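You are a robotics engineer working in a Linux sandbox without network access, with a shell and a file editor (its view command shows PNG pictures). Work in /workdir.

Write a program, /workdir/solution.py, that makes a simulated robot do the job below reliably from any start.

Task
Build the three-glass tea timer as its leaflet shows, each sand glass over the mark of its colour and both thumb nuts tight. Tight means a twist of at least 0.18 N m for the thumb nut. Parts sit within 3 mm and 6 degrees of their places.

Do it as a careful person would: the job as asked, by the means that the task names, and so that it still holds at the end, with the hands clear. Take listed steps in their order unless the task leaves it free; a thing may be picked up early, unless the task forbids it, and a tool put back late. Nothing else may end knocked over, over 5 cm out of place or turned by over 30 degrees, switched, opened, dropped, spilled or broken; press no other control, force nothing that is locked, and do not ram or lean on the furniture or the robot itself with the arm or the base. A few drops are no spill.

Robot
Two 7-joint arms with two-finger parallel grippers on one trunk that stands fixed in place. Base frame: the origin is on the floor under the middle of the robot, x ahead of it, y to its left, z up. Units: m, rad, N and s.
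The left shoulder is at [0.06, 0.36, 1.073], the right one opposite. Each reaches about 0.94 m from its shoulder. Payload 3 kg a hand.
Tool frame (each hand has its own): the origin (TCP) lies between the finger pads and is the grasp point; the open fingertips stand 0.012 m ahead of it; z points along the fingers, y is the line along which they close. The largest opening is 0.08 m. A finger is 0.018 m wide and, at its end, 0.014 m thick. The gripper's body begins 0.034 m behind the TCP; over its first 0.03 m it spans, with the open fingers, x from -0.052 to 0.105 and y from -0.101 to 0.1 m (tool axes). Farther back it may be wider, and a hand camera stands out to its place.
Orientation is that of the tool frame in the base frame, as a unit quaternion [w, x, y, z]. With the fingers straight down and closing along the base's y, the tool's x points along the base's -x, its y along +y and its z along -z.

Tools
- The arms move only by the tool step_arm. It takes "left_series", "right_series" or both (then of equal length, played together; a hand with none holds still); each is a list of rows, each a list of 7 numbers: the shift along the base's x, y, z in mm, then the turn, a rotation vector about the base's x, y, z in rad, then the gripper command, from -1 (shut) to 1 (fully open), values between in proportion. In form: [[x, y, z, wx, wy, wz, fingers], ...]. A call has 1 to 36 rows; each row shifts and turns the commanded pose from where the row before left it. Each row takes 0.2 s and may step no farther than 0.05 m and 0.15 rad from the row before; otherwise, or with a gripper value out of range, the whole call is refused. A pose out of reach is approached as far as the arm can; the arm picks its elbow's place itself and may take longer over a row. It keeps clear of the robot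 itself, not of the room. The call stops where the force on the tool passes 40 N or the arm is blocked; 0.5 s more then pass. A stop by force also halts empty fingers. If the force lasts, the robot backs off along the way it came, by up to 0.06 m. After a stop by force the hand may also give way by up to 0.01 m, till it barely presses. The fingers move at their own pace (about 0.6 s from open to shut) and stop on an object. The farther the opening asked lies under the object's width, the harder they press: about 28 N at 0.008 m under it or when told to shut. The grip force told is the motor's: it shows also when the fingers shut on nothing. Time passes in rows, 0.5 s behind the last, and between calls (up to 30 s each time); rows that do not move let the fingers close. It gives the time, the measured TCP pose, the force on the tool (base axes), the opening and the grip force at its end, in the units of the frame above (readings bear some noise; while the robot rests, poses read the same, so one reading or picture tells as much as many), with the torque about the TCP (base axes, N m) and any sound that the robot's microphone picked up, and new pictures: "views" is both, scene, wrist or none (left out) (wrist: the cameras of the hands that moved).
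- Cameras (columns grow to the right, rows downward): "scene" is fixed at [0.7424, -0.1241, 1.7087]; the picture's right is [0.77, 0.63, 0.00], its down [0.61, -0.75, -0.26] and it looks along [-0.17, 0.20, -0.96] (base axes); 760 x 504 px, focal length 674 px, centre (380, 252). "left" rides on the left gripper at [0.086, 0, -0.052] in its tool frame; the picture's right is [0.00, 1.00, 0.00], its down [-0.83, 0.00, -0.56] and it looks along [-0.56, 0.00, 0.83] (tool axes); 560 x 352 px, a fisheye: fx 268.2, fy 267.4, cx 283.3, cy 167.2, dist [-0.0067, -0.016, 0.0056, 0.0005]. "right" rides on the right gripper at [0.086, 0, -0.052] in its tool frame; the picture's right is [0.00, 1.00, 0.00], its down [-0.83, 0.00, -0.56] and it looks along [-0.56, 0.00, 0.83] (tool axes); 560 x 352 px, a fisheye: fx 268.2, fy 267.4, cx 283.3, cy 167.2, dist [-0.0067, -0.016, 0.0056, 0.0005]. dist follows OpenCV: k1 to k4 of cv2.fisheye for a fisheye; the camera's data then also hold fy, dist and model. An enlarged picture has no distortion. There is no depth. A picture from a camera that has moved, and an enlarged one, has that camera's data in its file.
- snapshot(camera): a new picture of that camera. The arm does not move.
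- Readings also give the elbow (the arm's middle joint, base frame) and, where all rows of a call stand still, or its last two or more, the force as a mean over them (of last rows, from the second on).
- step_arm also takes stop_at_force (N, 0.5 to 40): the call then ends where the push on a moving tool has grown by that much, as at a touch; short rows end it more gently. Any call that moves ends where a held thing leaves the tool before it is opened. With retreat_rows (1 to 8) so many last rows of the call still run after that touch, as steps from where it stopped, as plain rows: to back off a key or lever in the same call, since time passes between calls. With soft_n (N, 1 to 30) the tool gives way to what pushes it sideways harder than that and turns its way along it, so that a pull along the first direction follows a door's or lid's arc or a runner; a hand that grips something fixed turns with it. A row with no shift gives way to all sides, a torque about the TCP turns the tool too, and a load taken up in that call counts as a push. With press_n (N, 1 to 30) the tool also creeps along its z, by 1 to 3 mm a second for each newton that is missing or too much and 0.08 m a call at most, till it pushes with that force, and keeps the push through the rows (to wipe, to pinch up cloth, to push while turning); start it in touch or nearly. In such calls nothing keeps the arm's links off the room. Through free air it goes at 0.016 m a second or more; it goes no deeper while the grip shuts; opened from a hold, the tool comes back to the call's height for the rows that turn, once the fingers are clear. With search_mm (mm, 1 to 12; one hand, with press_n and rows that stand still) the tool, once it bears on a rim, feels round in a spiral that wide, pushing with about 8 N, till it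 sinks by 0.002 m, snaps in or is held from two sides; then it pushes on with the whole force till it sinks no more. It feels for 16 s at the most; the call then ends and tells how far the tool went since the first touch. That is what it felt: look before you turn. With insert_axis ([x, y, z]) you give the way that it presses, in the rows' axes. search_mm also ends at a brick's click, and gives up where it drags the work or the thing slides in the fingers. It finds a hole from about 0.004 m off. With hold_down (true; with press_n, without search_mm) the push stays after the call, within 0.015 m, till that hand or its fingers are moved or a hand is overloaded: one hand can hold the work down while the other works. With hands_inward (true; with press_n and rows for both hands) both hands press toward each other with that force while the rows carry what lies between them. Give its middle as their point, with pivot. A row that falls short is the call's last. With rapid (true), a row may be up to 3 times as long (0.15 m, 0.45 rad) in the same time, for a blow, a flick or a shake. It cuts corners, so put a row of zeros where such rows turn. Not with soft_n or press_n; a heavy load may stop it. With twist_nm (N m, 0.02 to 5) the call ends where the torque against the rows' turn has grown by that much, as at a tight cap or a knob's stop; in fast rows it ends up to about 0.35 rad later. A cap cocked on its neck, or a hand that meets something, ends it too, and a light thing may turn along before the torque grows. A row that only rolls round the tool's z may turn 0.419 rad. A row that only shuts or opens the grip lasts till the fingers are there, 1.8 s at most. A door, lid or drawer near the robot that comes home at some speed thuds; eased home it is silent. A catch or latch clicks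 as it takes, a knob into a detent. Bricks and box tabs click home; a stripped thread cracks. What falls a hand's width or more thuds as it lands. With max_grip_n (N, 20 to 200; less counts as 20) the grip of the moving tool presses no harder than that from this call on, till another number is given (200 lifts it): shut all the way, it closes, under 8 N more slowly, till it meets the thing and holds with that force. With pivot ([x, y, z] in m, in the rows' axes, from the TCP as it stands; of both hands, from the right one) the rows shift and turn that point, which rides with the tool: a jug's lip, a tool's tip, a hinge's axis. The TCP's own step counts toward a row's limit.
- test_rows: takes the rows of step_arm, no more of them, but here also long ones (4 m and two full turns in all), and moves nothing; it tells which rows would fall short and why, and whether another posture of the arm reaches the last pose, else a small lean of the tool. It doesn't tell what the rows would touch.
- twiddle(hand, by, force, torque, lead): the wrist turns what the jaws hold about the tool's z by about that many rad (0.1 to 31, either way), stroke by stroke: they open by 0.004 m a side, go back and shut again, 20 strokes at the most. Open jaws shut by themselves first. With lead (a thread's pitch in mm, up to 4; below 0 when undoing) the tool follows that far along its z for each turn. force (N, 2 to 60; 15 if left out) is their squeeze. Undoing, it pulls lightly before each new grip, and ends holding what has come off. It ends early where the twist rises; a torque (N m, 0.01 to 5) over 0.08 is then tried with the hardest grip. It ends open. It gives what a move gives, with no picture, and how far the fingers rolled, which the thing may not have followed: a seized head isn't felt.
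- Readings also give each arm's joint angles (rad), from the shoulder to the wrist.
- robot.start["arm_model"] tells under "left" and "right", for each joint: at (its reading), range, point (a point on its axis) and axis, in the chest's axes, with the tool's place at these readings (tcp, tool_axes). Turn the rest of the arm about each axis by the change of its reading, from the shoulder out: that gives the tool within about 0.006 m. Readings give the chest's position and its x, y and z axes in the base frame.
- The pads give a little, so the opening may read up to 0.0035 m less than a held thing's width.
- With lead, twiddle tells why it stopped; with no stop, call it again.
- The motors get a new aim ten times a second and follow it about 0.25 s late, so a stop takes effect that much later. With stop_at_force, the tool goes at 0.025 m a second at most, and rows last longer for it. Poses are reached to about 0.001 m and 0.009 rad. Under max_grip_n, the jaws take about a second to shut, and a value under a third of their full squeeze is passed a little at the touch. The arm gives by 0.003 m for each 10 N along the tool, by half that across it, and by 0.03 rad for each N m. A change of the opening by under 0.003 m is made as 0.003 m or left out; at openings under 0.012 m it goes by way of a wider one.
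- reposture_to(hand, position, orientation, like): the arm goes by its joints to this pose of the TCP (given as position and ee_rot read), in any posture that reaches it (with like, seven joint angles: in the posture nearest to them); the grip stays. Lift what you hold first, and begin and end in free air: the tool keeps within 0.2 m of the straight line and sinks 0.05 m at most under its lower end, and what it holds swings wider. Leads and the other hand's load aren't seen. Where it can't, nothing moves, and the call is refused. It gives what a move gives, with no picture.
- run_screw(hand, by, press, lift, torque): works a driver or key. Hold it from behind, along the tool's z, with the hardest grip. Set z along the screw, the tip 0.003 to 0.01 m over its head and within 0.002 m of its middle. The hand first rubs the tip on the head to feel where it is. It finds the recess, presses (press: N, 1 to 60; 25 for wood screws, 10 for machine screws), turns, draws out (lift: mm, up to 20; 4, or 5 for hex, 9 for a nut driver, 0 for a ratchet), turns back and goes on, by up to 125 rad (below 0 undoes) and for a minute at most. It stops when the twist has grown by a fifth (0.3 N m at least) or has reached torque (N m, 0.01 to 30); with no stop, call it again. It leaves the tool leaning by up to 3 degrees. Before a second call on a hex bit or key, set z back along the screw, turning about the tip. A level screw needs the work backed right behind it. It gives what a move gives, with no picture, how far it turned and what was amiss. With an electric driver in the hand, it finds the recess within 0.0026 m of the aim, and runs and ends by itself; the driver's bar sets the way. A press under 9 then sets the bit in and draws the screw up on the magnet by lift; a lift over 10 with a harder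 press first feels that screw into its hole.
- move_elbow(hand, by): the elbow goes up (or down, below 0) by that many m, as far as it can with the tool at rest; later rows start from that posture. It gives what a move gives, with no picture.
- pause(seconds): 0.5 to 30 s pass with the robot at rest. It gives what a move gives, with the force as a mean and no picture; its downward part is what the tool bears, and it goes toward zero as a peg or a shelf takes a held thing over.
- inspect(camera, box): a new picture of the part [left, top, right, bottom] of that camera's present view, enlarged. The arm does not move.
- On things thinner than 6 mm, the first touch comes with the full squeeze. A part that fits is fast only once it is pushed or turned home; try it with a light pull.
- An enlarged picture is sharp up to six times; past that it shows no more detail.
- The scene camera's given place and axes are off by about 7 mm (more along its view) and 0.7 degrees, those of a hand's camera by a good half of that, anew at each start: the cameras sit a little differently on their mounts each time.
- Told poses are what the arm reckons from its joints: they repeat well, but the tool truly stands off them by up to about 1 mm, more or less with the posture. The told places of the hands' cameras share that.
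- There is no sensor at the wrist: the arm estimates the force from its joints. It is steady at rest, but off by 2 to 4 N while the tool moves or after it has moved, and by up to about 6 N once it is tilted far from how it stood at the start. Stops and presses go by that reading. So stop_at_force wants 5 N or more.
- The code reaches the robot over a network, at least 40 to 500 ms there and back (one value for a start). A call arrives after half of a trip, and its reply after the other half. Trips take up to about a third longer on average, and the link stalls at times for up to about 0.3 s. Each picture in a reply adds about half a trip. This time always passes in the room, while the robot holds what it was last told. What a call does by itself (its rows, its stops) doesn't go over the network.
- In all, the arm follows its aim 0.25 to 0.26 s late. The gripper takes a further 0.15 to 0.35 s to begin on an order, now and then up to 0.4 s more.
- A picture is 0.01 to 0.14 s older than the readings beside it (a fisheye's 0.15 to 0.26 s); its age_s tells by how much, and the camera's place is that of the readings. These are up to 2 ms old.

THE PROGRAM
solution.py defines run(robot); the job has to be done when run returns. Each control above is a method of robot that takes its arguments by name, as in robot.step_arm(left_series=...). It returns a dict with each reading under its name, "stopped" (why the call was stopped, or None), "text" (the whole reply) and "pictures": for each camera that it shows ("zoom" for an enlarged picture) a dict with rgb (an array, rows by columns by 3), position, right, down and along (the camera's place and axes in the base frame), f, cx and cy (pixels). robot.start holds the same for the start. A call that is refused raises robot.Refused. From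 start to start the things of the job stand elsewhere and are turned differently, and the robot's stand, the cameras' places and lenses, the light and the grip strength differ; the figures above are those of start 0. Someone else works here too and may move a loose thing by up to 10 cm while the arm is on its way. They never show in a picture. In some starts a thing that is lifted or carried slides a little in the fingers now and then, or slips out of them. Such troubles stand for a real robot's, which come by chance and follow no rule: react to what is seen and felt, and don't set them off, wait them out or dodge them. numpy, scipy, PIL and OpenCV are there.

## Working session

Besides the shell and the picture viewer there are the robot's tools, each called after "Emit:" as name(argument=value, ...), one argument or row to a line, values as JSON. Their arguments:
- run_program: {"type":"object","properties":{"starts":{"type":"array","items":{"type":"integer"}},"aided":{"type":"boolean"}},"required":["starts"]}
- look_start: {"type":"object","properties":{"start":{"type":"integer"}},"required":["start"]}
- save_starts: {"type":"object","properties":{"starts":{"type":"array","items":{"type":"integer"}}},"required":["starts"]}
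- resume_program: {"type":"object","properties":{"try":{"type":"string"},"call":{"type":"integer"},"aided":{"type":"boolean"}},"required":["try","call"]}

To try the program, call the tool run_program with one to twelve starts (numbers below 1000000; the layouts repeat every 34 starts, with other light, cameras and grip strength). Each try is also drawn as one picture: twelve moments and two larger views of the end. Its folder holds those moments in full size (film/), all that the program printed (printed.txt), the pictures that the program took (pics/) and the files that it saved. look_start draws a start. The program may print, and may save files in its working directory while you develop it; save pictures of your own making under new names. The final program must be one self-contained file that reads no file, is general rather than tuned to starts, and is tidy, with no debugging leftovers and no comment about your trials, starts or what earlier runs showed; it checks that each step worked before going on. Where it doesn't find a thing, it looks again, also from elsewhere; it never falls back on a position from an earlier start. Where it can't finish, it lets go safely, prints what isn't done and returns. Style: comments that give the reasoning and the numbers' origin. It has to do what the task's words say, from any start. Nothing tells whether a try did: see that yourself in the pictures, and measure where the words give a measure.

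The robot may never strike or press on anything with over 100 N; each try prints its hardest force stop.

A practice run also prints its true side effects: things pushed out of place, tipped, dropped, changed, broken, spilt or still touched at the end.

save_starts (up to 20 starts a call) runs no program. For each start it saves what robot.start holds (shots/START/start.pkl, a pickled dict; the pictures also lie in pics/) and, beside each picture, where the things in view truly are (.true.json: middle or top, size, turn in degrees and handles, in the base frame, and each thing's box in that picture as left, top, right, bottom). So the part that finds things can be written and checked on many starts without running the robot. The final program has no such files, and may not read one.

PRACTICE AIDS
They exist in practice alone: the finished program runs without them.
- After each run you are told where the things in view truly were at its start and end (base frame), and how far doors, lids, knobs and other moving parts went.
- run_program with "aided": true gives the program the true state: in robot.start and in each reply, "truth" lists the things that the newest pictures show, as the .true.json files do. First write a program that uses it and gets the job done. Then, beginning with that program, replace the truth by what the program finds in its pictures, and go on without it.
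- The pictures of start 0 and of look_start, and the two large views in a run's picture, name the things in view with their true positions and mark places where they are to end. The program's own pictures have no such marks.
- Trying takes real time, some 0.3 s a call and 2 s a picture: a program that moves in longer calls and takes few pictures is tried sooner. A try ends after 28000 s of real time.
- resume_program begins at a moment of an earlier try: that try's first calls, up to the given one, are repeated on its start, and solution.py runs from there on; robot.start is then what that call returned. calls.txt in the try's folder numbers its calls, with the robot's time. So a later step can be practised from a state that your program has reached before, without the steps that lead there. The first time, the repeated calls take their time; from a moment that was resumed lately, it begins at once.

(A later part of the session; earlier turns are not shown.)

```bash
cd /workdir; cat dev/g_plan.py
```

```text
# ---------------------------------------------------------------------------- planning
# Costs count risk: next to nothing for a roomy, upright grasp, about 2 at the limit of reach or room.
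TILTS = (0, -12, 12, -20, 20, -28, 28, -33, -38, -44, -50)      # at the table's level the hand's body allows no more
TILT_RANGE = (-80, 50)
SET_DOWN_COST = {"nut": 1.5, "bar": 2.5, "glass": 4.0, "pillar": 5.0, "base": 3.5}      # slim things may topple
HOPELESS = 1000.0
LEAST_STROKE = 105  # of the wrist's 300 degrees; the six turns of a nut would take too long with less
NUT_TIPS = 20       # a nut that is let go at this slant tips onto its nearer side; it would from 26 degrees


def ready_pose(arm):
    """High over the table, before its own shoulder."""
    return Pose(np.array([0.56, 0.22 * arm.side, 1.15]))


def tilt_cost(tilt):
    """Leaning forward brings the camera down toward the table; leaning back lifts it."""
    return 0.15 * (tilt != 0) + abs(tilt) / 100 + max(tilt - 20, 0) / 30 + max(-tilt - 60, 0) / 30


def upright_tilt(load):
    """The hand's tilt at which its load stands upright."""
    return np.degrees(np.arctan2(-load.R[0, 2], -load.R[2, 2]))


def pose_for(load, part, yaw):
    """The hand's pose, of about that yaw, which puts its load where the part is."""
    ahead, _, rise = part.R[:, 2] @ turn_z(yaw)
    pose = Pose(part.p, yaw, round(wrap(upright_tilt(load) - np.degrees(np.arctan2(ahead, rise))), 6))
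    if part.kind in ("bar", "base"):
        pose = replace(pose, yaw=yaw + wrap(part.yaw - heading(pose.R @ load.R[:, 0]), 180))
    return pose.shifted(-pose.R @ load.p)


def poses_for(arm, load, part):
    """All such poses that the wrist can take, the least roll first. The fingers close across the
    bar, along the base, across a round part that lies, and any way on one that stands."""
    if part.kind in ("bar", "base"):
        yaws = arm.yaws_for(part.p, part.yaw + 90 * (part.kind == "base"), 180)
    elif part.lies:
        yaws = arm.yaws_for(part.p, heading(part.R[:, 2]), 180)
    else:
        yaws = arm.yaws_for(part.p, part.yaw, 15)
    poses = [pose_for(load, part, yaw) for yaw in yaws]
    return [pose for pose in poses if TILT_RANGE[0] <= pose.tilt <= TILT_RANGE[1]]


def held_at(part, hold, upright):
    """The part in the axes of a hand that has its TCP at the hold, and the part upright at that tilt."""
    pose = Pose(np.array(hold, float), 90 * (part.kind == "base"), upright)
    return replace(part, p=np.zeros(3), R=np.eye(3)).seen_from(pose.p, pose.R)


def off_the_floor(load, part, tilt, table):
    """The load, taken so much higher that the fingertips stay off what the part rests on."""
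    vertical, near = Pose(part.p, 0, tilt).R[2], load.surface()
    underside = -(near[np.linalg.norm(near, axis=1) < 0.035] @ vertical).min()
    over_table = part.p[2] - load.p @ vertical - table
    lack = finger_reach(tilt) - min(underside - HANDLING[part.kind].tip, over_table - 0.0015)
    return replace(load, p=load.p - max(lack, 0) * vertical)


def grips(part, target, table):
    """The ways to hold a part that let it be put down as the target: cost, the part as it is taken, and the load.
    The hand tilts about its closing line by as much as the part has to be righted."""
    holds = HANDLING[part.kind].holds
    sides = [part, part.turned_over()] if part.kind == "pillar" and part.lean > 15 else [part]      # its ends are alike
    for taken, hold, tilt in itertools.product(sides, holds if part.lies or part.kind in ("bar", "base") else holds[:1], TILTS):
        for upright in {round(wrap(tilt + sign * taken.lean), 1) for sign in (1, -1)}:
            end = round(min(wrap(upright - target.lean), wrap(upright + target.lean), key=abs), 1)
            if TILT_RANGE[0] <= end <= TILT_RANGE[1]:
                load = off_the_floor(off_the_floor(held_at(taken, hold, upright), taken, tilt, table), target, end, table)
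                yield tilt_cost(tilt) + tilt_cost(end) + 25 * np.linalg.norm(np.subtract(hold, holds[0])) * (part.kind != "base"), taken, load


def swing_of(base, seat):
    """The way that the timer's far end goes when it turns along with that nut, clockwise."""
    return np.sign(seat.x) * base.R[:, 1]


def stop_pose(base, seat, yaw, tilt):
    """Shut fingertips, as low as the bar's underside, 3 mm short of the side of its far end."""
    swing, pose = swing_of(base, seat), Pose(base.point(-1.1 * seat.x, 0, BAR_TOP - BAR_SIZE[2] + finger_reach(tilt)), yaw, tilt)
    fingers = np.abs(swing @ pose.R) @ [FINGER_WIDTH / 2, CARRIER_HALF, FINGERTIP]
    return pose.shifted(swing * (BAR_SIZE[1] / 2 + 0.003 + fingers))


@dataclass(frozen=True)
class Screwing:
    """How a hand turns a nut: its first pose and the length of its strokes. To tighten the nut,
    the other hand helps: it stands where the timer would turn to, as a stop."""
    cost: float = HOPELESS
    arm: Arm = None
    first: Pose = None
    stroke: float = 0.0
    helper: Arm = None
    stop: Pose = None
    slide: tuple = ()       # what has to come first, if anything: arm, poses, and the base after them


@dataclass(frozen=True)
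class Move:
    """One part carried by one hand, to a seat or to a free place on the table."""
    cost: float = HOPELESS
    arm: Arm = None
    part: Part = None
    load: Part = None
    pick: Pose = None
    target: Part = None
    place: Pose = None
    seat: Seat = None
    stroke: float = 0.0     # for a nut

    def done_on(self, bench):
        return bench.without(self.part).plus(self.target.settled(bench.table), self.seat)


def cost_of(moves):
    return sum(move.cost for move in moves)


class Planner:
    def __init__(self, arms):
        self.arms = arms
        self.active = None      # the arm that is over the table
        self.snags = []         # arms and poses that didn't work out

    def pose_cost(self, bench, arm, pose, opening, rise, enough=HOPELESS):
        """The cost of working at the pose and going straight up from it."""
        ends = pose, pose.shifted(up(rise))
        stretches = [arm.stretch(end) for end in ends]
        if min(stretches) < LEAST_STRETCH or max(stretches) > FULL_STRETCH:
            return HOPELESS
        cost = 2 * ramp(max(stretches), EASY_STRETCH, FULL_STRETCH) ** 2 + abs(pose.yaw - arm.own_yaw(pose.p)) / 1500
        cost += 3 * sum(other is arm and flat_distance(snag.p, pose.p) < 0.02 and abs(wrap(snag.yaw - pose.yaw, 180)) < 35
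                        for other, snag in self.snags)
        if cost >= enough or not all(arm.wrist_fits(end) and arm.elbow_fits(end) for end in ends):
            return HOPELESS
        gap = min(arm.clearance(pose, opening, bench.balls), arm.lowest_point(pose) - bench.table - 0.003)
        return cost + 4 * ramp(-gap, -0.007, 0) ** 2 + 0.15 * ramp(-gap, -0.03, -0.007) if gap > 0 else HOPELESS

    def best_pose(self, bench, arm, load, part, rise, enough):
        """The cheapest pose that has the load where the part is, and its cost; the bench is without the part."""
        best = HOPELESS, None
        for pose in poses_for(arm, load, part):
            if abs(pose.yaw - arm.own_yaw(pose.p)) / 1500 >= min(best[0], enough):
                break
            cost = self.pose_cost(bench, arm, pose, HANDLING[part.kind].opening, rise, min(best[0], enough))
            if cost < best[0] and pose.p[2] - finger_reach(pose.tilt) > bench.table + 0.001:
                best = cost, pose
        return best

    def screwing(self, bench, arm, nut):
        """The best run of yaws for strokes on the nut; the bench is without the timer."""
        grasp, best = nut.p + HANDLING["nut"].holds[0], Screwing()
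        poses = [Pose(grasp, arm.own_yaw(grasp) + roll) for roll in np.arange(arm.roll_range[1] - 15, arm.roll_range[0], -15)]
        costs = [self.pose_cost(bench, arm, pose, HANDLING["nut"].opening, 0.03) for pose in poses]
        for first, last in itertools.combinations(range(len(poses)), 2):
            stroke = 15 * (last - first)
            cost = max(costs[first:last + 1]) + 150 / stroke - 0.5
            if stroke >= LEAST_STROKE and cost < best.cost:
                best = Screwing(cost, arm, poses[first], stroke)
        return best

    def steadied(self, bench, seat, enough=HOPELESS):
        """The best way for both hands to tighten the nut where it is. The helper reaches in from beyond the
        timer's far end, leaning away from the other hand. The harder a hand grips, the tighter it gets the nut."""
        best, rest, nut = Screwing(), bench.without(bench.base), bench.on(seat)
        outward = heading(bench.base.p - nut.p)
        for arm, helper in itertools.permutations(self.arms):
            weakness = 3 * max(ramp(helper.strength, 14, 22) - ramp(arm.strength, 14, 22), 0)
            alone = self.screwing(rest, arm, nut).cost if weakness < enough else HOPELESS
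            for tilt, aside in itertools.product((45, -45, -60, 30), (0, -30, 30)):
                for yaw in helper.yaws_for(nut.p, outward + 180 * (tilt > 0) + aside, 360)[:1]:
                    stop, cost = stop_pose(bench.base, seat, yaw, tilt), weakness + abs(aside) / 100
                    if cost + alone < enough:
                        cost += self.pose_cost(rest, helper, stop, 0.0, 0.05)
                    if cost + alone < enough:
                        balls = helper.balls(stop)
                        plan = self.screwing(replace(rest, helper=balls), arm, nut)
                        if cost + plan.cost < enough and arm.clearance(ready_pose(arm), 0.0, balls) > 0.01:
                            enough = cost + plan.cost
                            best = replace(plan, cost=enough, helper=helper, stop=stop)
        return best

    def sliding(self, bench, shift, turn):
        """Cost, arm and poses to slide the timer so far by its bar, and the base in the end."""
        best, rest, shares = (HOPELESS, None, None), bench.without(bench.base), np.linspace(0, 1, 13)
        bases = [replace(bench.base, p=bench.base.p + share * shift, R=turn_z(share * turn) @ bench.base.R) for share in shares]
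        rim = bench.base.solids[0].surface
        room = rest.room_at(np.array([base.p + rim @ base.R.T for base in bases])).min(axis=1)
        for arm in self.arms if room.min() >= min(room[0], 0.008) and room[-1] > 0.004 else ():
            for yaw in arm.yaws_for(bench.base.p, bench.base.yaw, 180):
                poses = [Pose(base.point(z=BAR_TOP - BAR_SIZE[2] / 2), yaw + share * turn) for base, share in zip(bases, shares)]
                if arm.roll_range[0] < poses[-1].yaw - arm.own_yaw(poses[-1].p) < arm.roll_range[1]:
                    cost = max(self.pose_cost(rest, arm, pose, HANDLING["bar"].opening, 0.05) for pose in poses)
                    best = min(best, (cost, arm, poses), key=lambda way: way[0])
        return *best, bases[-1]

    def tightening(self, bench, seat):
        """The best way to tighten the nut, if need be after a slide of the timer."""
        best, steps = self.steadied(bench, seat), np.linspace(-0.16, 0.16, 9)
        slides = [(1 + 6 * np.hypot(x, y) + abs(turn) / 200, np.array([x, y, 0]), turn)
                  for x, y, turn in itertools.product(steps, steps, range(-180, 181, 30))]
        for effort, shift, turn in sorted(slides, key=lambda slide: slide[0]):
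            if effort + 0.3 < best.cost:        # hardly any tightening costs less than that
                cost, arm, poses, base = self.sliding(bench, shift, turn)
                if effort + cost < best.cost:
                    plan = self.steadied(bench.plus(base), seat, best.cost - effort - cost)
                    if plan.arm:
                        best = replace(plan, cost=effort + cost + plan.cost, slide=(arm, poses, base))
        return best

    def carry(self, bench, part, targets, seat=None):
        """The cheapest way to take the part to one of the targets, which all lean alike."""
        best, rest, how = Move(), bench.without(part), HANDLING[part.kind]
        holder = next((arm for arm in self.arms if arm.load and part not in bench.things), None)
        if holder:
            ways = [(0.0, holder, part, holder.load)]
        else:
            ways = [(cost + 0.2 * (arm is not self.active), arm, taken, load)
                    for cost, taken, load in grips(part, targets[0], bench.table) for arm in self.arms]
        for cost, arm, taken, load in sorted(ways, key=lambda way: way[0]):
            # From a steeper hand, the camera has the seat behind the fingers; a nut is screwed on straight.
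            if cost >= best.cost or (seat and abs(upright_tilt(load)) > (3 if seat.kind == "nut" else 45)):
                continue
            pick_cost, pick = (0.0, None) if holder else self.best_pose(rest, arm, load, taken, lift_of(part), best.cost - cost)
            if cost + pick_cost >= best.cost or (pick and arm.clearance(pick, how.opening, as_balls(taken.surface())) < 0.004):
                continue
            for target in targets:
                if seat in NUT_SEATS:
                    start = self.screwing(rest.without(rest.base), arm, target)
                    place_cost, place, stroke = start.cost, start.first, start.stroke
                else:
                    rise, stroke = bench.table + HOVER - target.p[2] if seat else how.look, 0.0
                    place_cost, place = self.best_pose(rest, arm, load, target, rise, best.cost - cost - pick_cost)
                if cost + pick_cost + place_cost < best.cost:
                    best = Move(cost + pick_cost + place_cost, arm, part, load, pick, target, place, seat, stroke)
        return best

    def places(self, bench, part, count, lean=0):
        """Free places for the part on the table: roomy, within easy reach of both arms, not far off."""
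        rest, grid, options = bench.without(part), grid_at(bench.table, GRID[::4, ::4]), []
        long = part.kind in ("base", "bar")
        half_width = 0.05 if lean == 90 and part.kind != "nut" else np.abs(part.solids[0].corners[:, 1]).max()
        for yaw in range(0, 180, 30) if long else (0,):
            points = grid[:, :, None] + np.outer((-ROD_X, 0, ROD_X) if long else (0,), turn_z(yaw)[:, 0])
            gap = rest.room_at(points).min(axis=2) - half_width
            far = np.max([np.linalg.norm((points - arm.shoulder)[..., :2], axis=3) for arm in self.arms], axis=(0, 3))
            score = np.minimum(gap, 0.06) - 0.4 * np.maximum(far - 0.74, 0) - 0.03 * np.linalg.norm((grid - part.p)[..., :2], axis=2)
            options += [(score[cell], yaw, grid[cell]) for cell in zip(*np.nonzero(gap > 0.015))]
        chosen = []
        for _, yaw, p in sorted(options, key=lambda option: -option[0]):
            if len(chosen) < count and all(flat_distance(p, other.p) + 0.001 * abs(wrap(yaw - other.yaw, 180)) > 0.05 for other in chosen):
                chosen.append(Part(part.kind, p, turn_z(yaw), part.colour))
        return [place.resting(bench.table, lean, yaw) for place in chosen for yaw in range(0, 360, 30)] if lean else chosen

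    def route(self, bench, part, seat, may_shift=True):
        """The moves that get the part into the seat. On the way it may be set down and grasped afresh:
        a quarter turn nearer to upright each time, or, once, just as it is in a better place."""
        best, extra = [self.carry(bench, part, [bench.on(seat)], seat)], SET_DOWN_COST[part.kind]
        lean = 90 * round(part.lean / 90)
        if part.kind == "nut":      # half a turn is too much for the hand
            righter = [lean - 90 + NUT_TIPS] if lean else []
        else:
            righter = [0] if lean else []
        for new_lean in righter + [lean] * may_shift:
            if cost_of(best) < (HOPELESS if new_lean == lean > 0 else extra + 1):
                break
            places = self.places(bench, part, 8 if part.lean > 15 else 3, new_lean)
            for _ in range(3):
                first = self.carry(bench, part, places) if places else Move()
                if first.cost + extra >= min(cost_of(best), HOPELESS) or (lean and cost_of(best) < HOPELESS):
                    break
                after = first.done_on(bench)
                best = min(best, [replace(first, cost=first.cost + extra), *self.route(after, after.loose[-1], seat, False)], key=cost_of)
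                places = [place for place in places if flat_distance(place.middle, first.target.middle) > 0.01]
        return best

    def step(self, bench, held=None):
        """The cheapest moves that fill the next seats, starting with the held part if there is one."""
        seats, best = bench.next_seats(), [Move(3 * HOPELESS)]
        if held:
            seats = [seat for seat in bench.empty_seats() if seat.name == held.name]
        for part, seat in itertools.product([held] if held else bench.loose, seats):
            if part.name == seat.name:
                moves = self.route(bench, part, seat)
                if len(seats) > 1 and cost_of(moves) < min(cost_of(best), HOPELESS):
                    moves += self.step(bench.without(part).plus(part, seat))
                best = min(best, moves, key=lambda moves: cost_of(moves) + HOPELESS * (moves[0].arm is None))
        return best

    def job_cost(self, bench, enough=HOPELESS):
        cost = 0.0
        while bench.empty_seats() and cost < enough:
            moves = self.step(bench)
            cost += cost_of(moves)
            for move in moves if cost < enough else ():
                bench = move.done_on(bench)
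        for seat in NUT_SEATS:
            cost += self.tightening(bench, seat).cost if cost < enough else 0.0
        return cost

    def base_move(self, bench):
        """The move of the base that makes the rest of the job easiest, or None if it best stays."""
        best, least = None, self.job_cost(bench) - SET_DOWN_COST["base"]
        for place in self.places(bench, bench.base, 10):
            if least < 4:       # hardly any job costs less
                break
            move = self.carry(bench, bench.base, [place])
            cost = move.cost + self.job_cost(move.done_on(bench), least - move.cost) if move.cost < least else HOPELESS
            if cost < min(least, HOPELESS / 2):
                best, least = move, cost
        return best

    def side_view(self, bench, side):
        """The arm and pose that look most squarely at one long side of the base, or None."""
        normal, face = side * bench.base.R[:, 1], bench.base.point(0, side * BASE_SIZE[1] / 2, BASE_SIZE[2] / 2)
        best, least = None, HOPELESS
        for arm, back, height, tilt in itertools.product(self.arms, (0.1, 0.06, 0.02), (0.16, 0.2, 0.25), (0, -30)):
            for yaw in arm.yaws_for(face, heading(-normal), 45):
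                pose = Pose(face + back * normal + up(height), yaw, tilt)
                ray = unit(face - pose.p - pose.R @ CAMERA_AT)
                ahead = CAMERA_AXES @ (ray @ pose.R)
                if ahead[2] > 0.85 and -0.45 < ahead[1] < 0.2:      # in the picture, and short of the fingers
                    cost = 4 * (1 + ray @ normal) + abs(tilt) / 100 + 0.5 * (arm is not self.active)
                    cost += self.pose_cost(bench, arm, pose, 0.04, 0.0, least - cost)
                    if cost < least:
                        best, least = (arm, pose), cost
        return best

    def round_views(self, bench, part):
        """The arm and poses from which its camera sees the part closely from three sides, or None."""
        best, least = None, HOPELESS
        for arm, height in itertools.product(self.arms, (0.09, 0.13, 0.18, 0.24, 0.3)):
            poses = [arm.within_reach(Pose(part.middle + up(height), arm.own_yaw(part.middle) + arm.side * roll)) for roll in (70, -20, -110)]
            cost = 10 * height + 0.3 * (arm is not self.active) + max(
                self.pose_cost(bench, arm, pose, 0.0, 0.0) + 30 * flat_distance(pose.p, part.middle) for pose in poses)
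            if cost < least:
                best, least = (arm, poses), cost
        return best

    def way(self, bench, arm, goal):
        """Up, across and down, no higher than it takes for hand and load to clear everything by 2 cm."""
        things = cKDTree(bench.balls[:, :3])
        opening = max(arm["width"], 0.04 * (arm.fingers + 1))

        def clear(pose):
            load = pose.p + arm.load.surface()[::3] @ pose.R.T if arm.load else pose.p[None]
            return (arm.clearance(pose, opening, bench.balls) > 0.02 and things.query(load)[0].min() > 0.02
                    and min(load[:, 2].min(), arm.lowest_point(pose)) > bench.table + 0.02)

        for z in goal.p[2] + np.arange(0, 0.4, 0.015):
            start = arm.aim.at_height(max(z, arm.aim.p[2]))
            across = [arm.within_reach(pose) for pose in (start, *start.steps_to(goal.at_height(z), 0.03, 7.5))]
            if all(clear(pose) for pose in across):
                break
        return [*across, goal]
```

```bash
cd /workdir; sed -n 1,290p dev/h_job.py
```

```text
# ---------------------------------------------------------------------------- the job
# Where the survey is taken from: x, tilt, and y for each hand. It is moved a little each time it is repeated.
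STATIONS = [(0.42, -15, {"left": 0.28, "right": -0.08}), (0.57, -10, {"left": 0.14, "right": -0.24}),
            (0.70, 0, {"left": 0.26, "right": -0.08})]
STATION_SHIFTS = [(0, 0, 0, 0), (0.04, -0.05, 0.01, 25), (-0.04, 0.04, 0.03, -25), (0.02, 0.08, 0.05, 0)]     # x, y, z, yaw
SURVEY_Z = 1.1      # 0.1 over the leaflet's top
PARK = (0.33, 0.38, 1.2)        # for the left hand; mirrored for the right
# Where to try a part that has missed its seat: mm along and across the camera's view, which is less sure along it.
PROBES = [(0, 0), (0, 0), (1.5, 0), (-1.5, 0), (0, 1.5), (0, -1.5), (3, 0), (-3, 0)]
# The rod stands 8 mm proud of the bar, and the mouth of the nut takes up 2 of them.
NUT_TRAVEL = 0.006
# Twists in N m. The gauge is good to 0.02 and leaves out the timer's friction on the table, so it errs on the low side.
SNUG, WELL_TIGHT = 0.08, 0.22
# A weak hand slips on the nut before that; it then presses down on it too, with these forces (N).
PRESSES = (0, 12, 15, 15)
STIFFNESS = 1850.0      # N/m: a hand that is sent on past a touch presses with about this much


class Job:
    def __init__(self, robot):
        readings = dict(robot.start)
        self.arms = [Arm(robot, name, readings) for name in ("left", "right")]
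        self.planner = Planner(self.arms)
        self.bench = None
        self.calibrated = False
        self.surveys = 0
        self.site_checked = False
        self.twists = {seat: [0.0, 0.0] for seat in NUT_SEATS}      # as measured after each stroke
        self.tightened = []     # the seats of the nuts that are done with
        self.idle_force = None  # what the helping hand reads while nothing touches it

    # ------------------------------------------------------------------------ getting about
    @property
    def holder(self):
        return next((arm for arm in self.arms if arm.load), None)

    def regroup(self, arm):
        """Straight up, and into the easy posture high over the table."""
        arm.fly(arm.aim.at_height(max(ready_pose(arm).p[2], arm.aim.p[2])))
        arm.unwind(ready_pose(arm))

    def park(self, arm):
        """Beside the trunk, where there is no room to roll the wrist."""
        if not arm.waits:
            self.regroup(arm)
            arm.move(Pose(np.multiply(PARK, [1, arm.side, 1]), arm.aim.yaw))
            arm.waits = True

    def use(self, arm):
        """One arm moves at a time; the other waits."""
        self.park(next(other for other in self.arms if other is not arm))
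        if arm.waits:
            arm.move(replace(ready_pose(arm), yaw=arm.aim.yaw))
        arm.waits, self.planner.active = False, arm

    def travel(self, arm, goal):
        """Get the hand there, clear of everything. If its joints have wound up, once more from the easy posture."""
        self.use(arm)
        for last in (False, True):
            stop = arm.move(*self.planner.way(self.bench, arm, goal), step=0.02 if arm.load else 0.03)
            self.check_hold(arm)
            if not stop and arm.is_at(goal):
                return
            arm.take_measured_as_aim()
            if last or stop not in (None, "out of reach"):
                self.planner.snags.append((arm, goal))
                raise Lost(f"the {arm.name} hand did not get where it should ({stop or 'it fell short'})")
            self.regroup(arm)

    def check_hold(self, arm):
        if arm.load and not arm.holds(HANDLING[arm.load.kind].width):
            part, arm.load = arm.held, None
            if part.kind == "base":     # it is looked for where it was last, and the same way round
                self.bench = self.bench.plus(part.settled(self.bench.table))
            raise Lost(f"the {part.name} is not in the fingers")

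    def empty_hand(self, arm):
        """Whatever is stuck in the shut fingers, unknown how, is lowered till it rests, and let go."""
        arm.call("pause", seconds=1.0)
        if arm.fingers == -1 and arm["width"] > 0.004:
            arm.take_measured_as_aim()
            arm.lower(arm.position[2] - self.bench.table - 0.02)
            arm.load = None
            arm.set_opening(arm["width"] + 0.016)

    # ------------------------------------------------------------------------ looking
    def take_stock(self):
        """Find everything anew, and calibrate the cameras if that is still to do."""
        *shift, yaw = STATION_SHIFTS[self.surveys % len(STATION_SHIFTS)]
        self.surveys += 1
        views = []
        if self.planner.active:
            if not self.planner.active.load:
                self.empty_hand(self.planner.active)
            self.regroup(self.planner.active)
        for arm in sorted(self.arms, key=lambda arm: arm is not self.planner.active):
            self.use(arm)
            arm.ask_opening(0.0)        # shut fingers hide least
            for x, tilt, y in STATIONS:
                arm.fly(Pose(np.add((x, y[arm.name], SURVEY_Z), shift), yaw, tilt))
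                views.append(look(arm))
            if arm.table_colour is None:
                arm.table_colour, arm.strength = table_colour(views[-len(STATIONS):]), arm["grip_force"]
        if not self.calibrated:
            self.calibrate_cameras(views, yaw)
        survey = Survey(views, self.bench.table)
        held = self.holder.held if self.holder else None
        if held and held.kind == "base":
            return
        base = survey.find_base(self.bench)
        if base is None:
            raise Lost("the base is not to be seen")
        self.bench = survey.inventory(self.bench.plus(base), held)
        self.site_checked = False

    def calibrate_cameras(self, views, yaw):
        survey = Survey(views, table_height(views))
        self.bench = Bench(survey.table, survey.on_table, Part("base", up(survey.table)))
        # As yet the two cameras disagree by up to 1 cm, so one of them judges.
        base = survey.find_base(self.bench, judges=views[-len(STATIONS):], spread=(6, 6, 6, 0, 0, 3))
        if base is None:
            raise Lost("the base is not to be seen")
        heights = []
        for arm in sorted(self.arms, key=lambda arm: arm is not self.planner.active):
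            self.use(arm)
            outward = (base.p - arm.shoulder) * [1, 1, 0]
            spot = base.p - unit(outward) * max(np.linalg.norm(outward) - 0.73, 0)
            arm.fly(Pose(spot + up(0.35), arm.own_yaw(spot)))
            close = [look(arm, Part("pads", arm.position, arm.orientation).corners())]
            for height, swing in ((0.29, 80), (0.2, 0), (0.2, -80), (0.2, -160)):       # the rods are 0.126 tall
                arm.move(arm.within_reach(Pose(spot + up(height), arm.own_yaw(spot) + arm.side * swing + yaw / 2)))
                close.append(look(arm, base.corners(), 0.02))
            base, share = calibrate(arm, close, base)
            if share < 0.62:        # a true fit gets 0.7 and more, a false one 0.55 at most
                raise Lost(f"the {arm.name} camera could not be calibrated")
            heights.append(base.p[2])
        self.calibrated = True
        self.bench = replace(self.bench, table=np.mean(heights), base=replace(base, p=np.r_[base.p[:2], np.mean(heights)]))

    def around(self, arm, parts):
        """What may hide the parts."""
        return [thing for thing in self.bench.things if thing not in parts] + ([arm.held] if arm.load else [])

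    def see_timer(self, arm, view):
        """Measure the timer anew, first close to where it was. Gives whether it was there."""
        for spread in ((2.5, 2.5, 0.5, 0, 0, 1.5), (6, 6, 0.5, 0, 0, 6)):
            timer, share = fit([view], self.bench.timer, spread, self.around(arm, self.bench.timer))
            if share > SEEN:
                self.bench = self.bench.plus(timer[0])
                return True
        return False

    def see_load(self, arm, view):
        """Measure how the part sits in the fingers: as it was grasped, unless it has plainly slid. One that
        was picked up lying may also have swung down about the closing line."""
        frame, held = turn_z(arm.aim.yaw), arm.held
        swings = range(-90, 91, 15) if abs(upright_tilt(arm.load)) > 45 else (0,)
        guesses = [moved([held], np.r_[0, 0, 0, 0, np.radians(swing), 0], arm.position, frame) for swing in swings]
        firm = fit([view], [held], (0.7, 0.3, 1.5, 0.5, 0.7, 0.5), pivot=arm.position, frame=frame)
        slid = likelier(*(fit([view], guess, (3, 0.5, 7, 1, 7, 1), pivot=arm.position, frame=frame) for guess in guesses))
        [part], share = slid if slid[1] > firm[1] + 0.1 else firm
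        if share > SEEN:
            arm.load = part.seen_from(arm.position, arm.orientation)

    def follow_timer(self, arm):
        """Look for the timer round where it was, with whatever the hand holds."""
        views, was = [], self.bench.base.p
        for dx, dy in ((-0.1, 0.08), (0.0, 0.0), (-0.1, -0.08)):
            self.travel(arm, arm.within_reach(replace(arm.aim, p=was + [dx, dy, 0.33])))
            views.append(look(arm))
        base = Survey(views, self.bench.table).find_base(self.bench)
        if base is None:
            raise Lost("the base is not where it was")
        self.bench = self.bench.plus(base)

    def read_marks(self):
        sights = {side: self.planner.side_view(self.bench, side) for side in (-1, 1)}
        for side in sorted(filter(sights.get, sights), key=lambda side: sights[side][0] is not self.planner.active):
            arm, pose = sights[side]
            self.travel(arm, pose)
            view = look(arm, self.bench.base.corners())
            marks = marks_seen(view, self.bench.base, side) if self.see_timer(arm, view) else ()
            if marks:
                self.bench = replace(self.bench, marks=marks)
                return
            self.planner.snags.append((arm, pose))
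        raise Lost("the colour marks could not be read")

    def examine(self, part):
        """Look closely at a part that has been moved or has fallen."""
        sight, views = self.planner.round_views(self.bench, part), []
        for pose in sight[1] if sight else ():
            self.use(sight[0])
            sight[0].ask_opening(0.0)
            self.travel(sight[0], pose)
            views.append(look(sight[0], part.corners(), 0.03))
        self.bench = self.bench.without(part)
        found = how_it_rests(views, part, self.bench) if views else None
        if found is None:
            self.bench = replace(self.bench, decoys=(*self.bench.decoys, part))
            raise Lost(f"what looked like the {part.name} is none")
        seats = [seat for seat in self.bench.next_seats() if seat.kind != "nut" and found.lean < 5
                 and np.linalg.norm(self.bench.on(seat).p - found.p) < 0.004]
        self.bench = self.bench.plus(found, *seats[:1])

    # ------------------------------------------------------------------------ moving parts
    def pick(self, move):
        arm, part, how = move.arm, move.part, HANDLING[move.part.kind]
        self.use(arm)
        arm.ask_opening(how.opening)
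        self.travel(arm, move.pick.shifted(up(how.look)))
        view = look(arm, part.corners(), 0.02)
        parts = self.bench.timer if part.kind == "base" else [part]
        turn = 3 if part.kind in ("bar", "base") else 8 * part.lies
        [found, *_], share = fit([view], parts, (4, 4, 0.5, 0, 0, turn), self.around(arm, parts))
        if share < SEEN:
            raise Lost(f"the {part.name} is not where it was")
        turn = found.R @ part.R.T
        grasp = replace(move.pick, p=found.p + turn @ (move.pick.p - part.p), yaw=move.pick.yaw + heading(turn[:, 0]))
        arm.move(grasp.shifted(up(how.look)))
        missing = arm.lower(how.look)
        if missing > 0.003:
            self.planner.snags.append((arm, grasp))
            arm.move(grasp.shifted(up(how.look)), step=0.01)
            raise Lost(f"the fingers met something on their way down to the {part.name}")
        load = found.seen_from(grasp.p, grasp.R) if part.kind == "base" else move.load
        arm.settle(grasp.shifted(up(missing)))
        arm.set_opening(0.0)
        if not arm.holds(how.width):
            self.planner.snags.append((arm, grasp))
            self.let_go(arm, how)
            raise Lost(f"the {part.name} was not caught")
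        arm.load = replace(load, p=load.p - up(missing) @ grasp.R)
        self.bench = self.bench.without(part)
        arm.move(arm.aim.shifted(up(lift_of(part))), step=0.008)
        self.check_hold(arm)

    def let_go(self, arm, how):
        arm.load = None
        arm.set_opening(how.opening)
        arm.move(arm.aim.shifted(up(how.look)), step=0.01)

    def put_down(self, move):
        arm, target, yaw = move.arm, move.target, move.place.yaw
        self.travel(arm, pose_for(arm.load, target, yaw).shifted(up(0.03)))
        for _ in range(3 if target.kind in ("pillar", "glass") else 0):     # these stay standing only if let go upright
            self.see_load(arm, look(arm, arm.held.corners()))
            planned = arm.aim.tilt
            arm.move(pose_for(arm.load, target, yaw).shifted(up(0.03)), turn=5)
            if abs(arm.aim.tilt - planned) < 5:
                break
        arm.lower(0.034)
        self.check_hold(arm)
        if target.kind == "base":       # which end is which matters for the seats
            target = replace(target, R=turn_z(arm.held.yaw))
        self.bench = self.bench.plus(target.settled(self.bench.table))
        self.let_go(arm, HANDLING[target.kind])

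    def line_up(self, move):
        """Measure the timer and the held part from over its seat. Gives whether the timer was there."""
        arm = move.arm
        hover = pose_for(arm.load, self.bench.on(move.seat, HOVER), move.place.yaw)
        if move.seat.kind == "bar":     # it would hide the timer, so it is held off to one side
            sides = [hover.shifted(up(0.03) + turn_z(hover.yaw) @ [0, y, 0]) for y in (-0.1, 0.1, -0.07, 0.07)]
            hover = min(sides, key=lambda pose: round(self.planner.pose_cost(self.bench, arm, pose, BAR_SIZE[1], 0.0)))
        self.travel(arm, hover)
        view = look(arm, np.vstack([self.bench.base.corners(), arm.held.corners()]))
        self.check_hold(arm)
        self.see_load(arm, view)
        return self.see_timer(arm, view)

    def fit_in(self, move):
        arm, seat, how = move.arm, move.seat, HANDLING[move.seat.kind]
        for probe in PROBES:
            if not self.line_up(move):
                return self.follow_timer(arm)
            offset = turn_z(move.place.yaw) @ [*probe, 0] / 1000
            hover, ready = (pose_for(arm.load, self.bench.on(seat, height), move.place.yaw).shifted(offset)
                            for height in (HOVER, how.entry + 0.004))
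            arm.move(hover.at_height(arm.aim.p[2]), hover, step=0.02)
            seated = arm.lower(hover.p[2] - ready.p[2]) < 0.001
            self.check_hold(arm)
            if seated:
                arm.settle(ready, arm.load.p)
                if seat.kind == "nut" and self.start_nut(move):
                    return None
                if seat.kind != "nut" and self.push_home(arm, how):
                    return self.leave_seated(arm, seat)
```

```bash
cd /workdir; sed -n 290,540p dev/h_job.py; cat dev/z_dev.py
```

```text
                    return self.leave_seated(arm, seat)
            self.check_hold(arm)
            arm.move(arm.aim.at_height(hover.p[2]), step=0.01)
        self.planner.snags.append((arm, move.place))
        return None

    def push_home(self, arm, how):
        """From 4 mm over the entry, slowly through it, then 2 mm past the seat. Gives whether it got there."""
        return arm.lower(0.009, step=0.002) < 0.002 and arm.lower(how.entry - how.rest - 0.003) < 0.0045

    def see_seated(self, arm, seat, height=None):
        """Measure the timer and the part in its seat. Gives how far that is off its place, and its share."""
        view = look(arm, np.vstack([self.bench.base.corners(), self.bench.on(seat).corners()]))
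        timer_seen = self.see_timer(arm, view)
        [found], share = fit([view], [self.bench.on(seat, height)], (0.7, 0.7, 3, 1, 1, 1), self.bench.emptied(seat).things)
        if not timer_seen and share < SEEN:
            raise Lost("the timer is not where it was")
        return found.p - self.bench.on(seat).p, share

    def leave_seated(self, arm, seat):
        self.bench = self.bench.plus(arm.held, seat)
        self.let_go(arm, HANDLING[seat.kind])
        offset, share = self.see_seated(arm, seat)
        if share < SEEN or np.linalg.norm(offset) > 0.003:
            self.bench = self.bench.emptied(seat)
            raise Lost(f"the {seat.name} is not in its seat")

    # ------------------------------------------------------------------------ the nuts
    def start_nut(self, move):
        """Set the nut on its rod, give it one stroke and try it with a light pull, which lifts
        that end of the timer if the thread has caught. Gives whether it has."""
        arm, seat = move.arm, move.seat
        arm.lower(0.011, step=0.002)
        arm.move(arm.aim.shifted(up(-0.001)))
        self.check_hold(arm)
        nut, start = arm.load.carried_by(arm.aim.p, arm.aim.R), arm.aim.yaw
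        stroke = [pose_for(arm.load, replace(nut, R=np.eye(3)), start - angle).shifted(up(-NUT_PITCH * angle / 360))
                  for angle in np.arange(7.5, move.stroke + 1, 7.5)]
        arm.move(*stroke, turn=8)
        arm.move(stroke[-1].shifted(up(0.007)), step=0.002)
        rod = self.bench.base.point(seat.x, 0, ROD_TOP)
        view = look(arm, self.bench.base.corners())
        [base, *_], share = fit([view], self.bench.timer, (1, 1, 4, 1, 1.5, 4), self.around(arm, self.bench.timer), rod, self.bench.base.R)
        if arm.holds(HANDLING["nut"].width):        # or else it has drawn itself out of the fingers, and was fast, too
            if share > SEEN and base.point(seat.x, 0, ROD_TOP)[2] - rod[2] < 0.002:
                return False
            arm.move(stroke[-1].shifted(up(0.001)), step=0.002)
        self.bench = self.bench.plus(nut, seat)
        self.let_go(arm, HANDLING["nut"])
        self.nut_height(arm, seat)
        return True

    def nut_height(self, arm, seat):
        """How high the nut's underside still stands over the bar."""
        offset, share = self.see_seated(arm, seat, BAR_TOP + NUT_TRAVEL / 2)
        if share < PERHAPS:
            self.bench = self.bench.emptied(seat)
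            raise Lost("there is no nut on the rod")
        return np.clip(offset[2], 0, NUT_TRAVEL)

    def slide_timer(self, arm, poses, goal):
        how, was = HANDLING["bar"], self.bench.base
        self.use(arm)
        arm.ask_opening(how.opening)
        self.travel(arm, poses[0].shifted(up(0.05)))
        if not self.see_timer(arm, look(arm, was.corners())):
            raise Lost("the timer is not where it was")
        poses = [replace(pose, p=pose.p + self.bench.base.p - was.p, yaw=pose.yaw + wrap(self.bench.base.yaw - was.yaw)) for pose in poses]
        arm.move(poses[0].shifted(up(0.05)))
        if arm.lower(0.05) < 0.003:
            arm.settle(poses[0])
            arm.set_opening(0.0)
            if arm.holds(how.width):
                held = self.bench.base.seen_from(arm.position, turn_z(arm.aim.yaw))
                arm.move(*poses[1:], step=0.004, turn=3)
                self.bench = self.bench.plus(held.carried_by(arm.position, turn_z(arm.aim.yaw)).settled(self.bench.table))
        self.let_go(arm, replace(how, look=0.05))
        if not self.see_timer(arm, look(arm, goal.corners())) or flat_distance(self.bench.base.point(ROD_X), goal.point(ROD_X)) > 0.01:
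            self.planner.snags.append((arm, poses[0]))
            raise Lost("the timer did not slide along")

    def regrip(self, plan, seat, height):
        """Take the nut as if it stood so high over the bar, with a whole stroke ahead."""
        arm = plan.arm
        arm.ease_off()
        arm.set_opening(0.036)
        arm.move(replace(arm.aim, yaw=plan.first.yaw), turn=20)
        if self.twists[seat][-1] > SNUG:        # slipping fingers work the timer aside
            self.see_timer(arm, look(arm))
        arm.settle(replace(plan.first, p=self.bench.on(seat).p + HANDLING["nut"].holds[0] + up(height)))
        self.idle_force = plan.helper["wrist_force"]
        arm.set_opening(0.0)
        if not arm.holds(HANDLING["nut"].width):
            raise Lost("the nut was not caught")

    def turn_nut(self, plan, seat, angle, turn):
        """One stroke. Gives the twist: the wrist's own reading is far too coarse, but the resting
        helper feels to 0.15 N how the timer's far end presses on it, a known lever away."""
        arm = plan.arm
        stop = arm.move(replace(arm.aim.shifted(up(-NUT_PITCH * angle / 360)), yaw=arm.aim.yaw - angle), turn=turn)
        if stop or arm.position[2] - FINGERTIP < self.bench.table + BAR_TOP + 0.001:      # on the bar, they would turn that instead
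            raise Lost(f"the fingers did not stay on the nut ({stop or 'they slid down'})")
        push = np.subtract(plan.helper["wrist_force"], self.idle_force) @ swing_of(self.bench.base, seat)
        self.twists[seat].append(2 * ROD_X * push)
        return self.twists[seat][-1]

    def proven_twist(self, seat):
        """The second highest, as a single reading may be a fluke."""
        return sorted(self.twists[seat])[-2]

    def run_down(self, plan, seat, height):
        """Screw the nut on till it is snug, in strokes so short that the fingers hardly slip when it gets there."""
        count = int(np.ceil(plan.stroke / 60))
        for turned in np.arange(0, 360 * (height / NUT_PITCH + 3), plan.stroke):        # three turns for what the camera may be off
            self.regrip(plan, seat, max(height - NUT_PITCH * turned / 360, 0) + 0.001)
            if any(self.turn_nut(plan, seat, plan.stroke / count, 15) > SNUG for _ in range(count)):
                return
        raise Lost("the nut does not come down on the bar")

    def press(self, arm, force):
        """Each pad has a step at the TCP's level. Gripped below it, the nut bears a press on that step."""
        before, level, press = arm["wrist_force"][2], arm.aim.p[2], 0.0
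        for _ in range(3):
            if abs(force - press) > 1.5 and level - arm.aim.p[2] < 0.012:
                arm.move(arm.aim.shifted(up((press - force) / STIFFNESS)), step=0.003)
                press = arm.call("pause", seconds=0.5)[f"{arm.name}_wrist_force"][2] - before

    def pull_tight(self, plan, seat):
        """The twist grows by 0.005 N m a degree, so four short strokes take it as far as the fingers can."""
        for force in PRESSES:
            self.regrip(plan, seat, 0.0035 if force else 0.001)
            self.press(plan.arm, force)
            for _ in range(4):
                if self.proven_twist(seat) < WELL_TIGHT:
                    self.turn_nut(plan, seat, 25, 4)
            if self.proven_twist(seat) >= WELL_TIGHT:
                break

    def tighten(self, seats):
        """Tighten the one of those nuts that is easier to get at."""
        plan, seat = min(((self.planner.tightening(self.bench, seat), seat) for seat in seats), key=lambda way: way[0].cost)
        if plan.slide:
            self.slide_timer(*plan.slide)
            plan = self.planner.steadied(self.bench, seat)
        if plan.arm is None:
            raise Lost("the two hands cannot get at the timer together")
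        arm, helper = plan.arm, plan.helper
        self.use(helper)
        helper.ask_opening(0.0)
        self.travel(helper, plan.stop.shifted(up(0.05)))
        if helper.lower(0.05) > 0.003:
            self.planner.snags.append((helper, plan.stop))
            raise Lost("the fingers met something on their way down beside the bar")
        helper.waits, self.bench = True, replace(self.bench, helper=helper.balls(plan.stop))
        try:
            self.use(arm)
            arm.ask_opening(HANDLING["nut"].opening)
            self.travel(arm, plan.first.shifted(up(0.04)))
            height = self.nut_height(arm, seat)
            arm.move(replace(plan.first, p=self.bench.on(seat).p + HANDLING["nut"].holds[0] + up(0.04)))
            arm.lower(0.039 - height)
            self.run_down(plan, seat, height)
            self.pull_tight(plan, seat)
            self.tightened.append(seat)
            arm.ease_off()
            self.let_go(arm, HANDLING["nut"])
            if self.nut_height(arm, seat) > 0.002:      # then its twist is that of a jammed thread
                self.twists[seat] = [0.0, 0.0]
        finally:        # whatever has happened, the hands leave one after the other
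            arm.ease_off()
            arm.set_opening(HANDLING["nut"].opening)
            self.park(arm)
            helper.waits, self.planner.active = False, helper
            self.bench = replace(self.bench, helper=np.zeros((0, 4)))
            helper.move(plan.stop.shifted(0.004 * swing_of(self.bench.base, seat)), plan.stop.shifted(up(0.05)), step=0.01)

    # ------------------------------------------------------------------------ all of it
    def slack_nuts(self):
        return [seat for seat in NUT_SEATS if seat not in self.tightened and self.proven_twist(seat) < TIGHT]

    def next_step(self):
        if not self.bench.empty_seats():
            return self.tighten(self.slack_nuts())
        if self.holder:
            return self.go_on_with_load(self.holder)
        seats, move = self.bench.next_seats(), None
        doubtful = [part for part in self.bench.loose if part.name == seats[0].name and not part.sure]
        if doubtful:
            return self.examine(doubtful[0])
        if not self.site_checked and all(seat.kind == "pillar" for seat in self.bench.filled):      # glasses would fall out
            self.site_checked, move = True, self.planner.base_move(self.bench)
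        if not move and not self.bench.marks and seats[0].kind == "glass":
            return self.read_marks()
        move = move or self.planner.step(self.bench)[0]
        if move.arm is None:
            raise Lost(f"no {seats[0].name} is to be seen within reach")
        self.pick(move)
        return self.fit_in(move) if move.seat else self.put_down(move)

    def go_on_with_load(self, arm):
        move = self.planner.step(self.bench, arm.held)[0] if arm.load.kind != "base" else Move()
        return self.fit_in(move) if move.seat else self.put_down(move) if move.arm else self.put_away(arm)

    def put_away(self, arm):
        """Set the load down wherever there is room."""
        held = arm.held
        move = self.planner.carry(self.bench, held, self.planner.places(self.bench, held, 10) or [held.settled(self.bench.table)])
        return self.put_down(move) if move.arm else self.empty_hand(arm)

    def work(self):
        lost = True
        for _ in range(80):     # it takes a dozen steps when nothing goes amiss
            try:
                if lost:
                    self.take_stock()
                lost = False
                self.next_step()
            except Lost as trouble:
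                print(f"Looking again: {trouble}.")
                lost = True
            if self.surveys > 14 or not self.slack_nuts():
                break

    def finish(self):
        """Leave the hands empty and clear, and tell how things stand."""
        try:
            if self.holder:
                self.put_away(self.holder)
        except Lost:
            self.empty_hand(self.planner.active)
        for arm in sorted(self.arms, key=lambda arm: arm is not self.planner.active):
            self.park(arm)
        if self.bench is None:
            return print("Not done: nothing of the timer was found.")
        to_do = [f"fit a {seat.name}" for seat in self.bench.empty_seats()]
        to_do += ["tighten a nut" for seat in NUT_SEATS if self.proven_twist(seat) < TIGHT]
        if to_do:
            return print(f"Not done, or not shown to be: {', '.join(to_do)}.")
        return print(f"The timer is built; its nuts bore {' and '.join(f'{twist:.2f}' for twist in map(self.proven_twist, NUT_SEATS))} N m.")


def run(robot):
    job = Job(robot)
    job.work()
    job.finish()


# ======== development wrapper
import sys, time, pickle, traceback, os
np.set_printoptions(suppress=True, precision=4, linewidth=200)
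CAP = 1300; LOG = []; STATE = dict(t=0.0, n=0, calls=0, truth={}, job=None)
def log(*a):
    with open('log.txt', 'a') as f: f.write(f"[{STATE['t']:.0f} #{STATE['calls']}] " + ' '.join(str(x) for x in a) + '\n')
_call = Arm.call
def call(self, control, **k):
    try: r = _call(self, control, **k)
    except Lost as e: log('   refused', str(e)[:200]); raise
    STATE['t'] = r.get('t', STATE['t']); STATE['calls'] += 1
    if r.get('truth'): STATE['truth'] = r['truth']
    if r.get('stopped'): log('   stop', self.name, self['position'], self['wrist_force'], r['stopped'][:70])
    if STATE['t'] > CAP: raise TimeoutError('dev cap')
    if control == 'reposture_to': log('   reposture', self.name, self['position'], self['joint angles'], self['elbow'])
    txt = r.get('text', '')
    for line in txt.splitlines():
        if any(w in line.lower() for w in ('sound', 'heard', 'fell short', 'out of reach', 'thud', 'click', 'crack')): log('   text', line[:200])
    return r
Arm.call = call
NAMES = {'base': 'timer base', 'pillar': 'timer pillar', 'bar': 'timer top bar', 'nut': 'thumb nut'}
HALF = {'base': 0.063, 'pillar': 0.045, 'bar': 0.005, 'nut': 0.008, 'glass': 0.0525}
def nearest_truth(p):
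    n = NAMES.get(p.kind) or f'{p.colour} sand glass'; c = p.point(0, 0, HALF[p.kind])
    T = [t for t in STATE['truth'] or [] if t['name'] == n]
    return (min(T, key=lambda t: np.linalg.norm(c - t['centre'])), c) if T else (None, c)
def vs_truth(p):
    if p.kind not in HALF: return ''
    t, c = nearest_truth(p)
    if not t: return ''
    return f"err {np.round(1000 * (c - t['centre']), 1)}" + (f" {wrap(p.yaw - t['yaw'], 180):.1f}" if p.kind in ('base', 'bar') else '') + (f" tilt {t['tilt']}" if t.get('tilt') else '')
def overlay(view, parts, others):
    im = (np.clip(view.rgb[:, :, ::-1] / 255, 0, 1) ** 0.7 * 255).astype(np.uint8).copy()
    for o in all_outlines([view], parts, others):
        for u in view.pixels(o.points): cv2.circle(im, tuple(int(v) for v in np.round(u * 16)), 12, (0, 255, 0), -1, cv2.LINE_AA, 4)
    return im
pk = lambda L: [(q.kind, q.p, q.R, q.colour) for q in L]
def pv(v):
    pic = dict(v.picture); pic['rgb'] = cv2.imencode('.jpg', pic['rgb'], [1, 97])[1]
    return dict(pic=pic, hand=v.arm.name, err=v.arm.camera_error, col=v.arm.table_colour, w=v.opening)
_fit = fit
def fit(views, parts, spread, others=(), pivot=None, frame=np.eye(3)):
    out, share = _fit(views, parts, spread, others, pivot, frame)
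    who = sys._getframe(1).f_code.co_name
    if who in ('pick', 'see_timer', 'see_load', 'leave_seated', 'start_nut') or (who == 'turned_along' and share < 0.65):
        STATE['n'] += 1; n = STATE['n']
        d = (out[0].p - parts[0].p) @ frame * 1000; r = np.degrees(Rotation.from_matrix(out[0].R @ parts[0].R.T).as_rotvec()) @ frame
        log(f'   fit{n} {who} {parts[0].name} {share:.2f} d {np.round(d, 1)} r {np.round(r, 1)}', vs_truth(out[0]))
        cv2.imwrite(f'fit{n:03d}.jpg', overlay(views[0], out, others))
        pickle.dump(dict(pv(views[0]), parts=pk(parts), others=pk(others), spread=spread, pivot=pivot, frame=frame, truth=STATE['truth']), open(f'fit{n:03d}.pkl', 'wb'))
    return out, share
_hir = how_it_rests
def how_it_rests(views, part, bench):
    t0 = time.process_time(); r = _hir(views, part, bench); STATE['n'] += 1; n = STATE['n']
    log(f'   rest{n}', part.name, part.middle, f'lean {part.lean:.0f} ->', (r.middle, f'lean {r.lean:.0f}', vs_truth(r)) if r else None, f'cpu {time.process_time() - t0:.0f}')
    for i, v in enumerate(views): cv2.imwrite(f'rest{n:03d}_{i}.jpg', overlay(v, [r or part], bench.timer))
    pickle.dump(dict(views=[pv(v) for v in views], part=pk([part]), table=bench.table, timer=pk(bench.timer), loose=pk(bench.loose), fixtures=pk(bench.fixtures), truth=STATE['truth']), open(f'rest{n:03d}.pkl', 'wb'))
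    return r
def traced(cls, name, show):
    f = getattr(cls, name)
    def g(self, *a, **k):
        t0 = time.process_time(); r = f(self, *a, **k); log(name, show(self, r, *a), f'cpu {time.process_time() - t0:.0f}' if time.process_time() - t0 > 3 else ''); return r
    setattr(cls, name, g)
def fm(m): return 'none' if m is None or m.arm is None else f"{m.arm.name} {m.part.name} {m.part.middle} lean {m.part.lean:.0f} -> {m.seat or (m.target.middle, round(m.target.lean))} tilt {m.pick.tilt if m.pick else 0:.0f}>{m.place.tilt:.0f} yaw {m.pick.yaw if m.pick else 0:.0f}>{m.place.yaw:.0f} cost {m.cost:.1f}"
def before(cls, name, show):
    f = getattr(cls, name)
    def g(self, *a, **k):
        log('>', name, show(self, *a)); return f(self, *a, **k)
    setattr(cls, name, g)
def rel(s, seat):
    (n, _), (b, _) = nearest_truth(s.bench.on(seat)), nearest_truth(s.bench.base)
    return f"rel {wrap(n['yaw'] - b['yaw']):.1f} nz {n['centre'][2]:.4f} byaw {b['yaw']:.1f}" if n and b else ''
before(Job, 'pick', lambda s, m: fm(m)); before(Job, 'fit_in', lambda s, m: ''); before(Job, 'put_down', lambda s, m: fm(m)); before(Job, 'tighten', lambda s, m: m)
before(Job, 'follow_timer', lambda s, m: ''); before(Job, 'examine', lambda s, p: (p.name, p.middle, round(p.lean))); before(Job, 'take_stock', lambda s: ''); before(Job, 'finish', lambda s: '')
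traced(Job, 'pick', lambda s, r, m: (m.arm['width'], m.arm['grip_force']))
traced(Job, 'read_marks', lambda s, r: s.bench.marks)
traced(Job, 'start_nut', lambda s, r, a, seat: (r, a['position']))
traced(Job, 'regrip', lambda s, r, a, seat, *h: (a['position'], a['width'], a['grip_force'], round(s.turned[seat])))
traced(Job, 'turned_along', lambda s, r, a, seat, most: f"{r:.1f} of {most:.0f} z {a['position'][2]} turned {s.turned[seat]:.0f} hand {a.aim.yaw:.0f} {rel(s, seat)} M {a['moment'][2]} F {a['wrist_force'][2]}")
traced(Job, 'press_on_nut', lambda s, r, a, seat, f: f"{r:.1f} of {f} z {a['position'][2]}")
traced(Job, 'pull_tight', lambda s, r, *a: f'{r:.3f}')
traced(Job, 'take_stock', lambda s, r: ([a.strength for a in s.arms], [(p.name, p.middle.round(3), round(p.lean), p.sure, vs_truth(p)) for p in s.bench.loose if not p.sure]))
traced(Arm, 'lower', lambda s, r, d, **k: f"{d:.4f} missing {r:.4f} at {s['position']} F {s['wrist_force']}")
traced(Arm, 'settle', lambda s, r, pose, point=np.zeros(3): f"miss {np.round(1000 * (pose.p + pose.R @ point - s.position - s.orientation @ point), 1)} {np.round(np.degrees(Rotation.from_matrix(pose.R @ s.orientation.T).as_rotvec()), 1)}")
traced(Planner, 'base_move', lambda s, r, b: fm(r))
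traced(Survey, 'find', lambda s, r, model, *a: f"{model[0].name} z {model[0].p[2]:.3f} lean {model[0].lean:.0f} {r[1]:.2f} " + (f"{r[0][0].p} {r[0][0].yaw:.0f}" if r[0] else ''))
_cal = calibrate
def calibrate(arm, views, base):
    b, q = _cal(arm, views, base); log('calibrate', arm.name, f'{q:.2f}', arm.camera_error, b.p, vs_truth(b)); return b, q
_inv = Survey.inventory
def inventory(self, bench, held):
    b = _inv(self, bench, held); k = STATE['job'].surveys
    im = np.zeros((300, 400, 3), np.uint8); im[b.on_table > 0] = 80
    for pts, col in [(b.clutter, (0, 0, 255))] + [(p.surface(), (255, 128, 0) if p in b.fixtures else (0, 255, 0)) for p in b.things]:
        for x in pts: cv2.circle(im, (int((x[1] + 0.6) / CELL), int((x[0] - 0.2) / CELL)), int(col[2] > 0), col, -1)
    cv2.imwrite(f'map{k}.png', im)
    for i, v in enumerate(self.views): cv2.imwrite(f'survey{k}_{i}.jpg', overlay(v, [*b.timer, *b.loose], b.fixtures))
    pickle.dump(dict(views=[dict(pic=v.picture, hand=v.arm.name, err=v.arm.camera_error, col=v.arm.table_colour, w=v.opening) for v in self.views], table=self.table, timer=pk(b.timer), fixtures=pk(b.fixtures), loose=pk(b.loose), filled=[(s.kind, s.x, s.colour) for s in b.filled], marks=b.marks, clutter=b.clutter, on_table=b.on_table, truth=STATE['truth']), open(f'survey{k}.pkl', 'wb'))
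    return b
Survey.inventory = inventory
_init = Job.__init__
def init(self, robot): _init(self, robot); STATE['job'] = self
Job.__init__ = init
_print = print
def print(*a): log('PRINT', *a); _print(f"[{STATE['t']:.0f}]", *a)
_run = run
def run(robot):
    try: _run(robot)
    except Exception: print(traceback.format_exc()[-700:])
```

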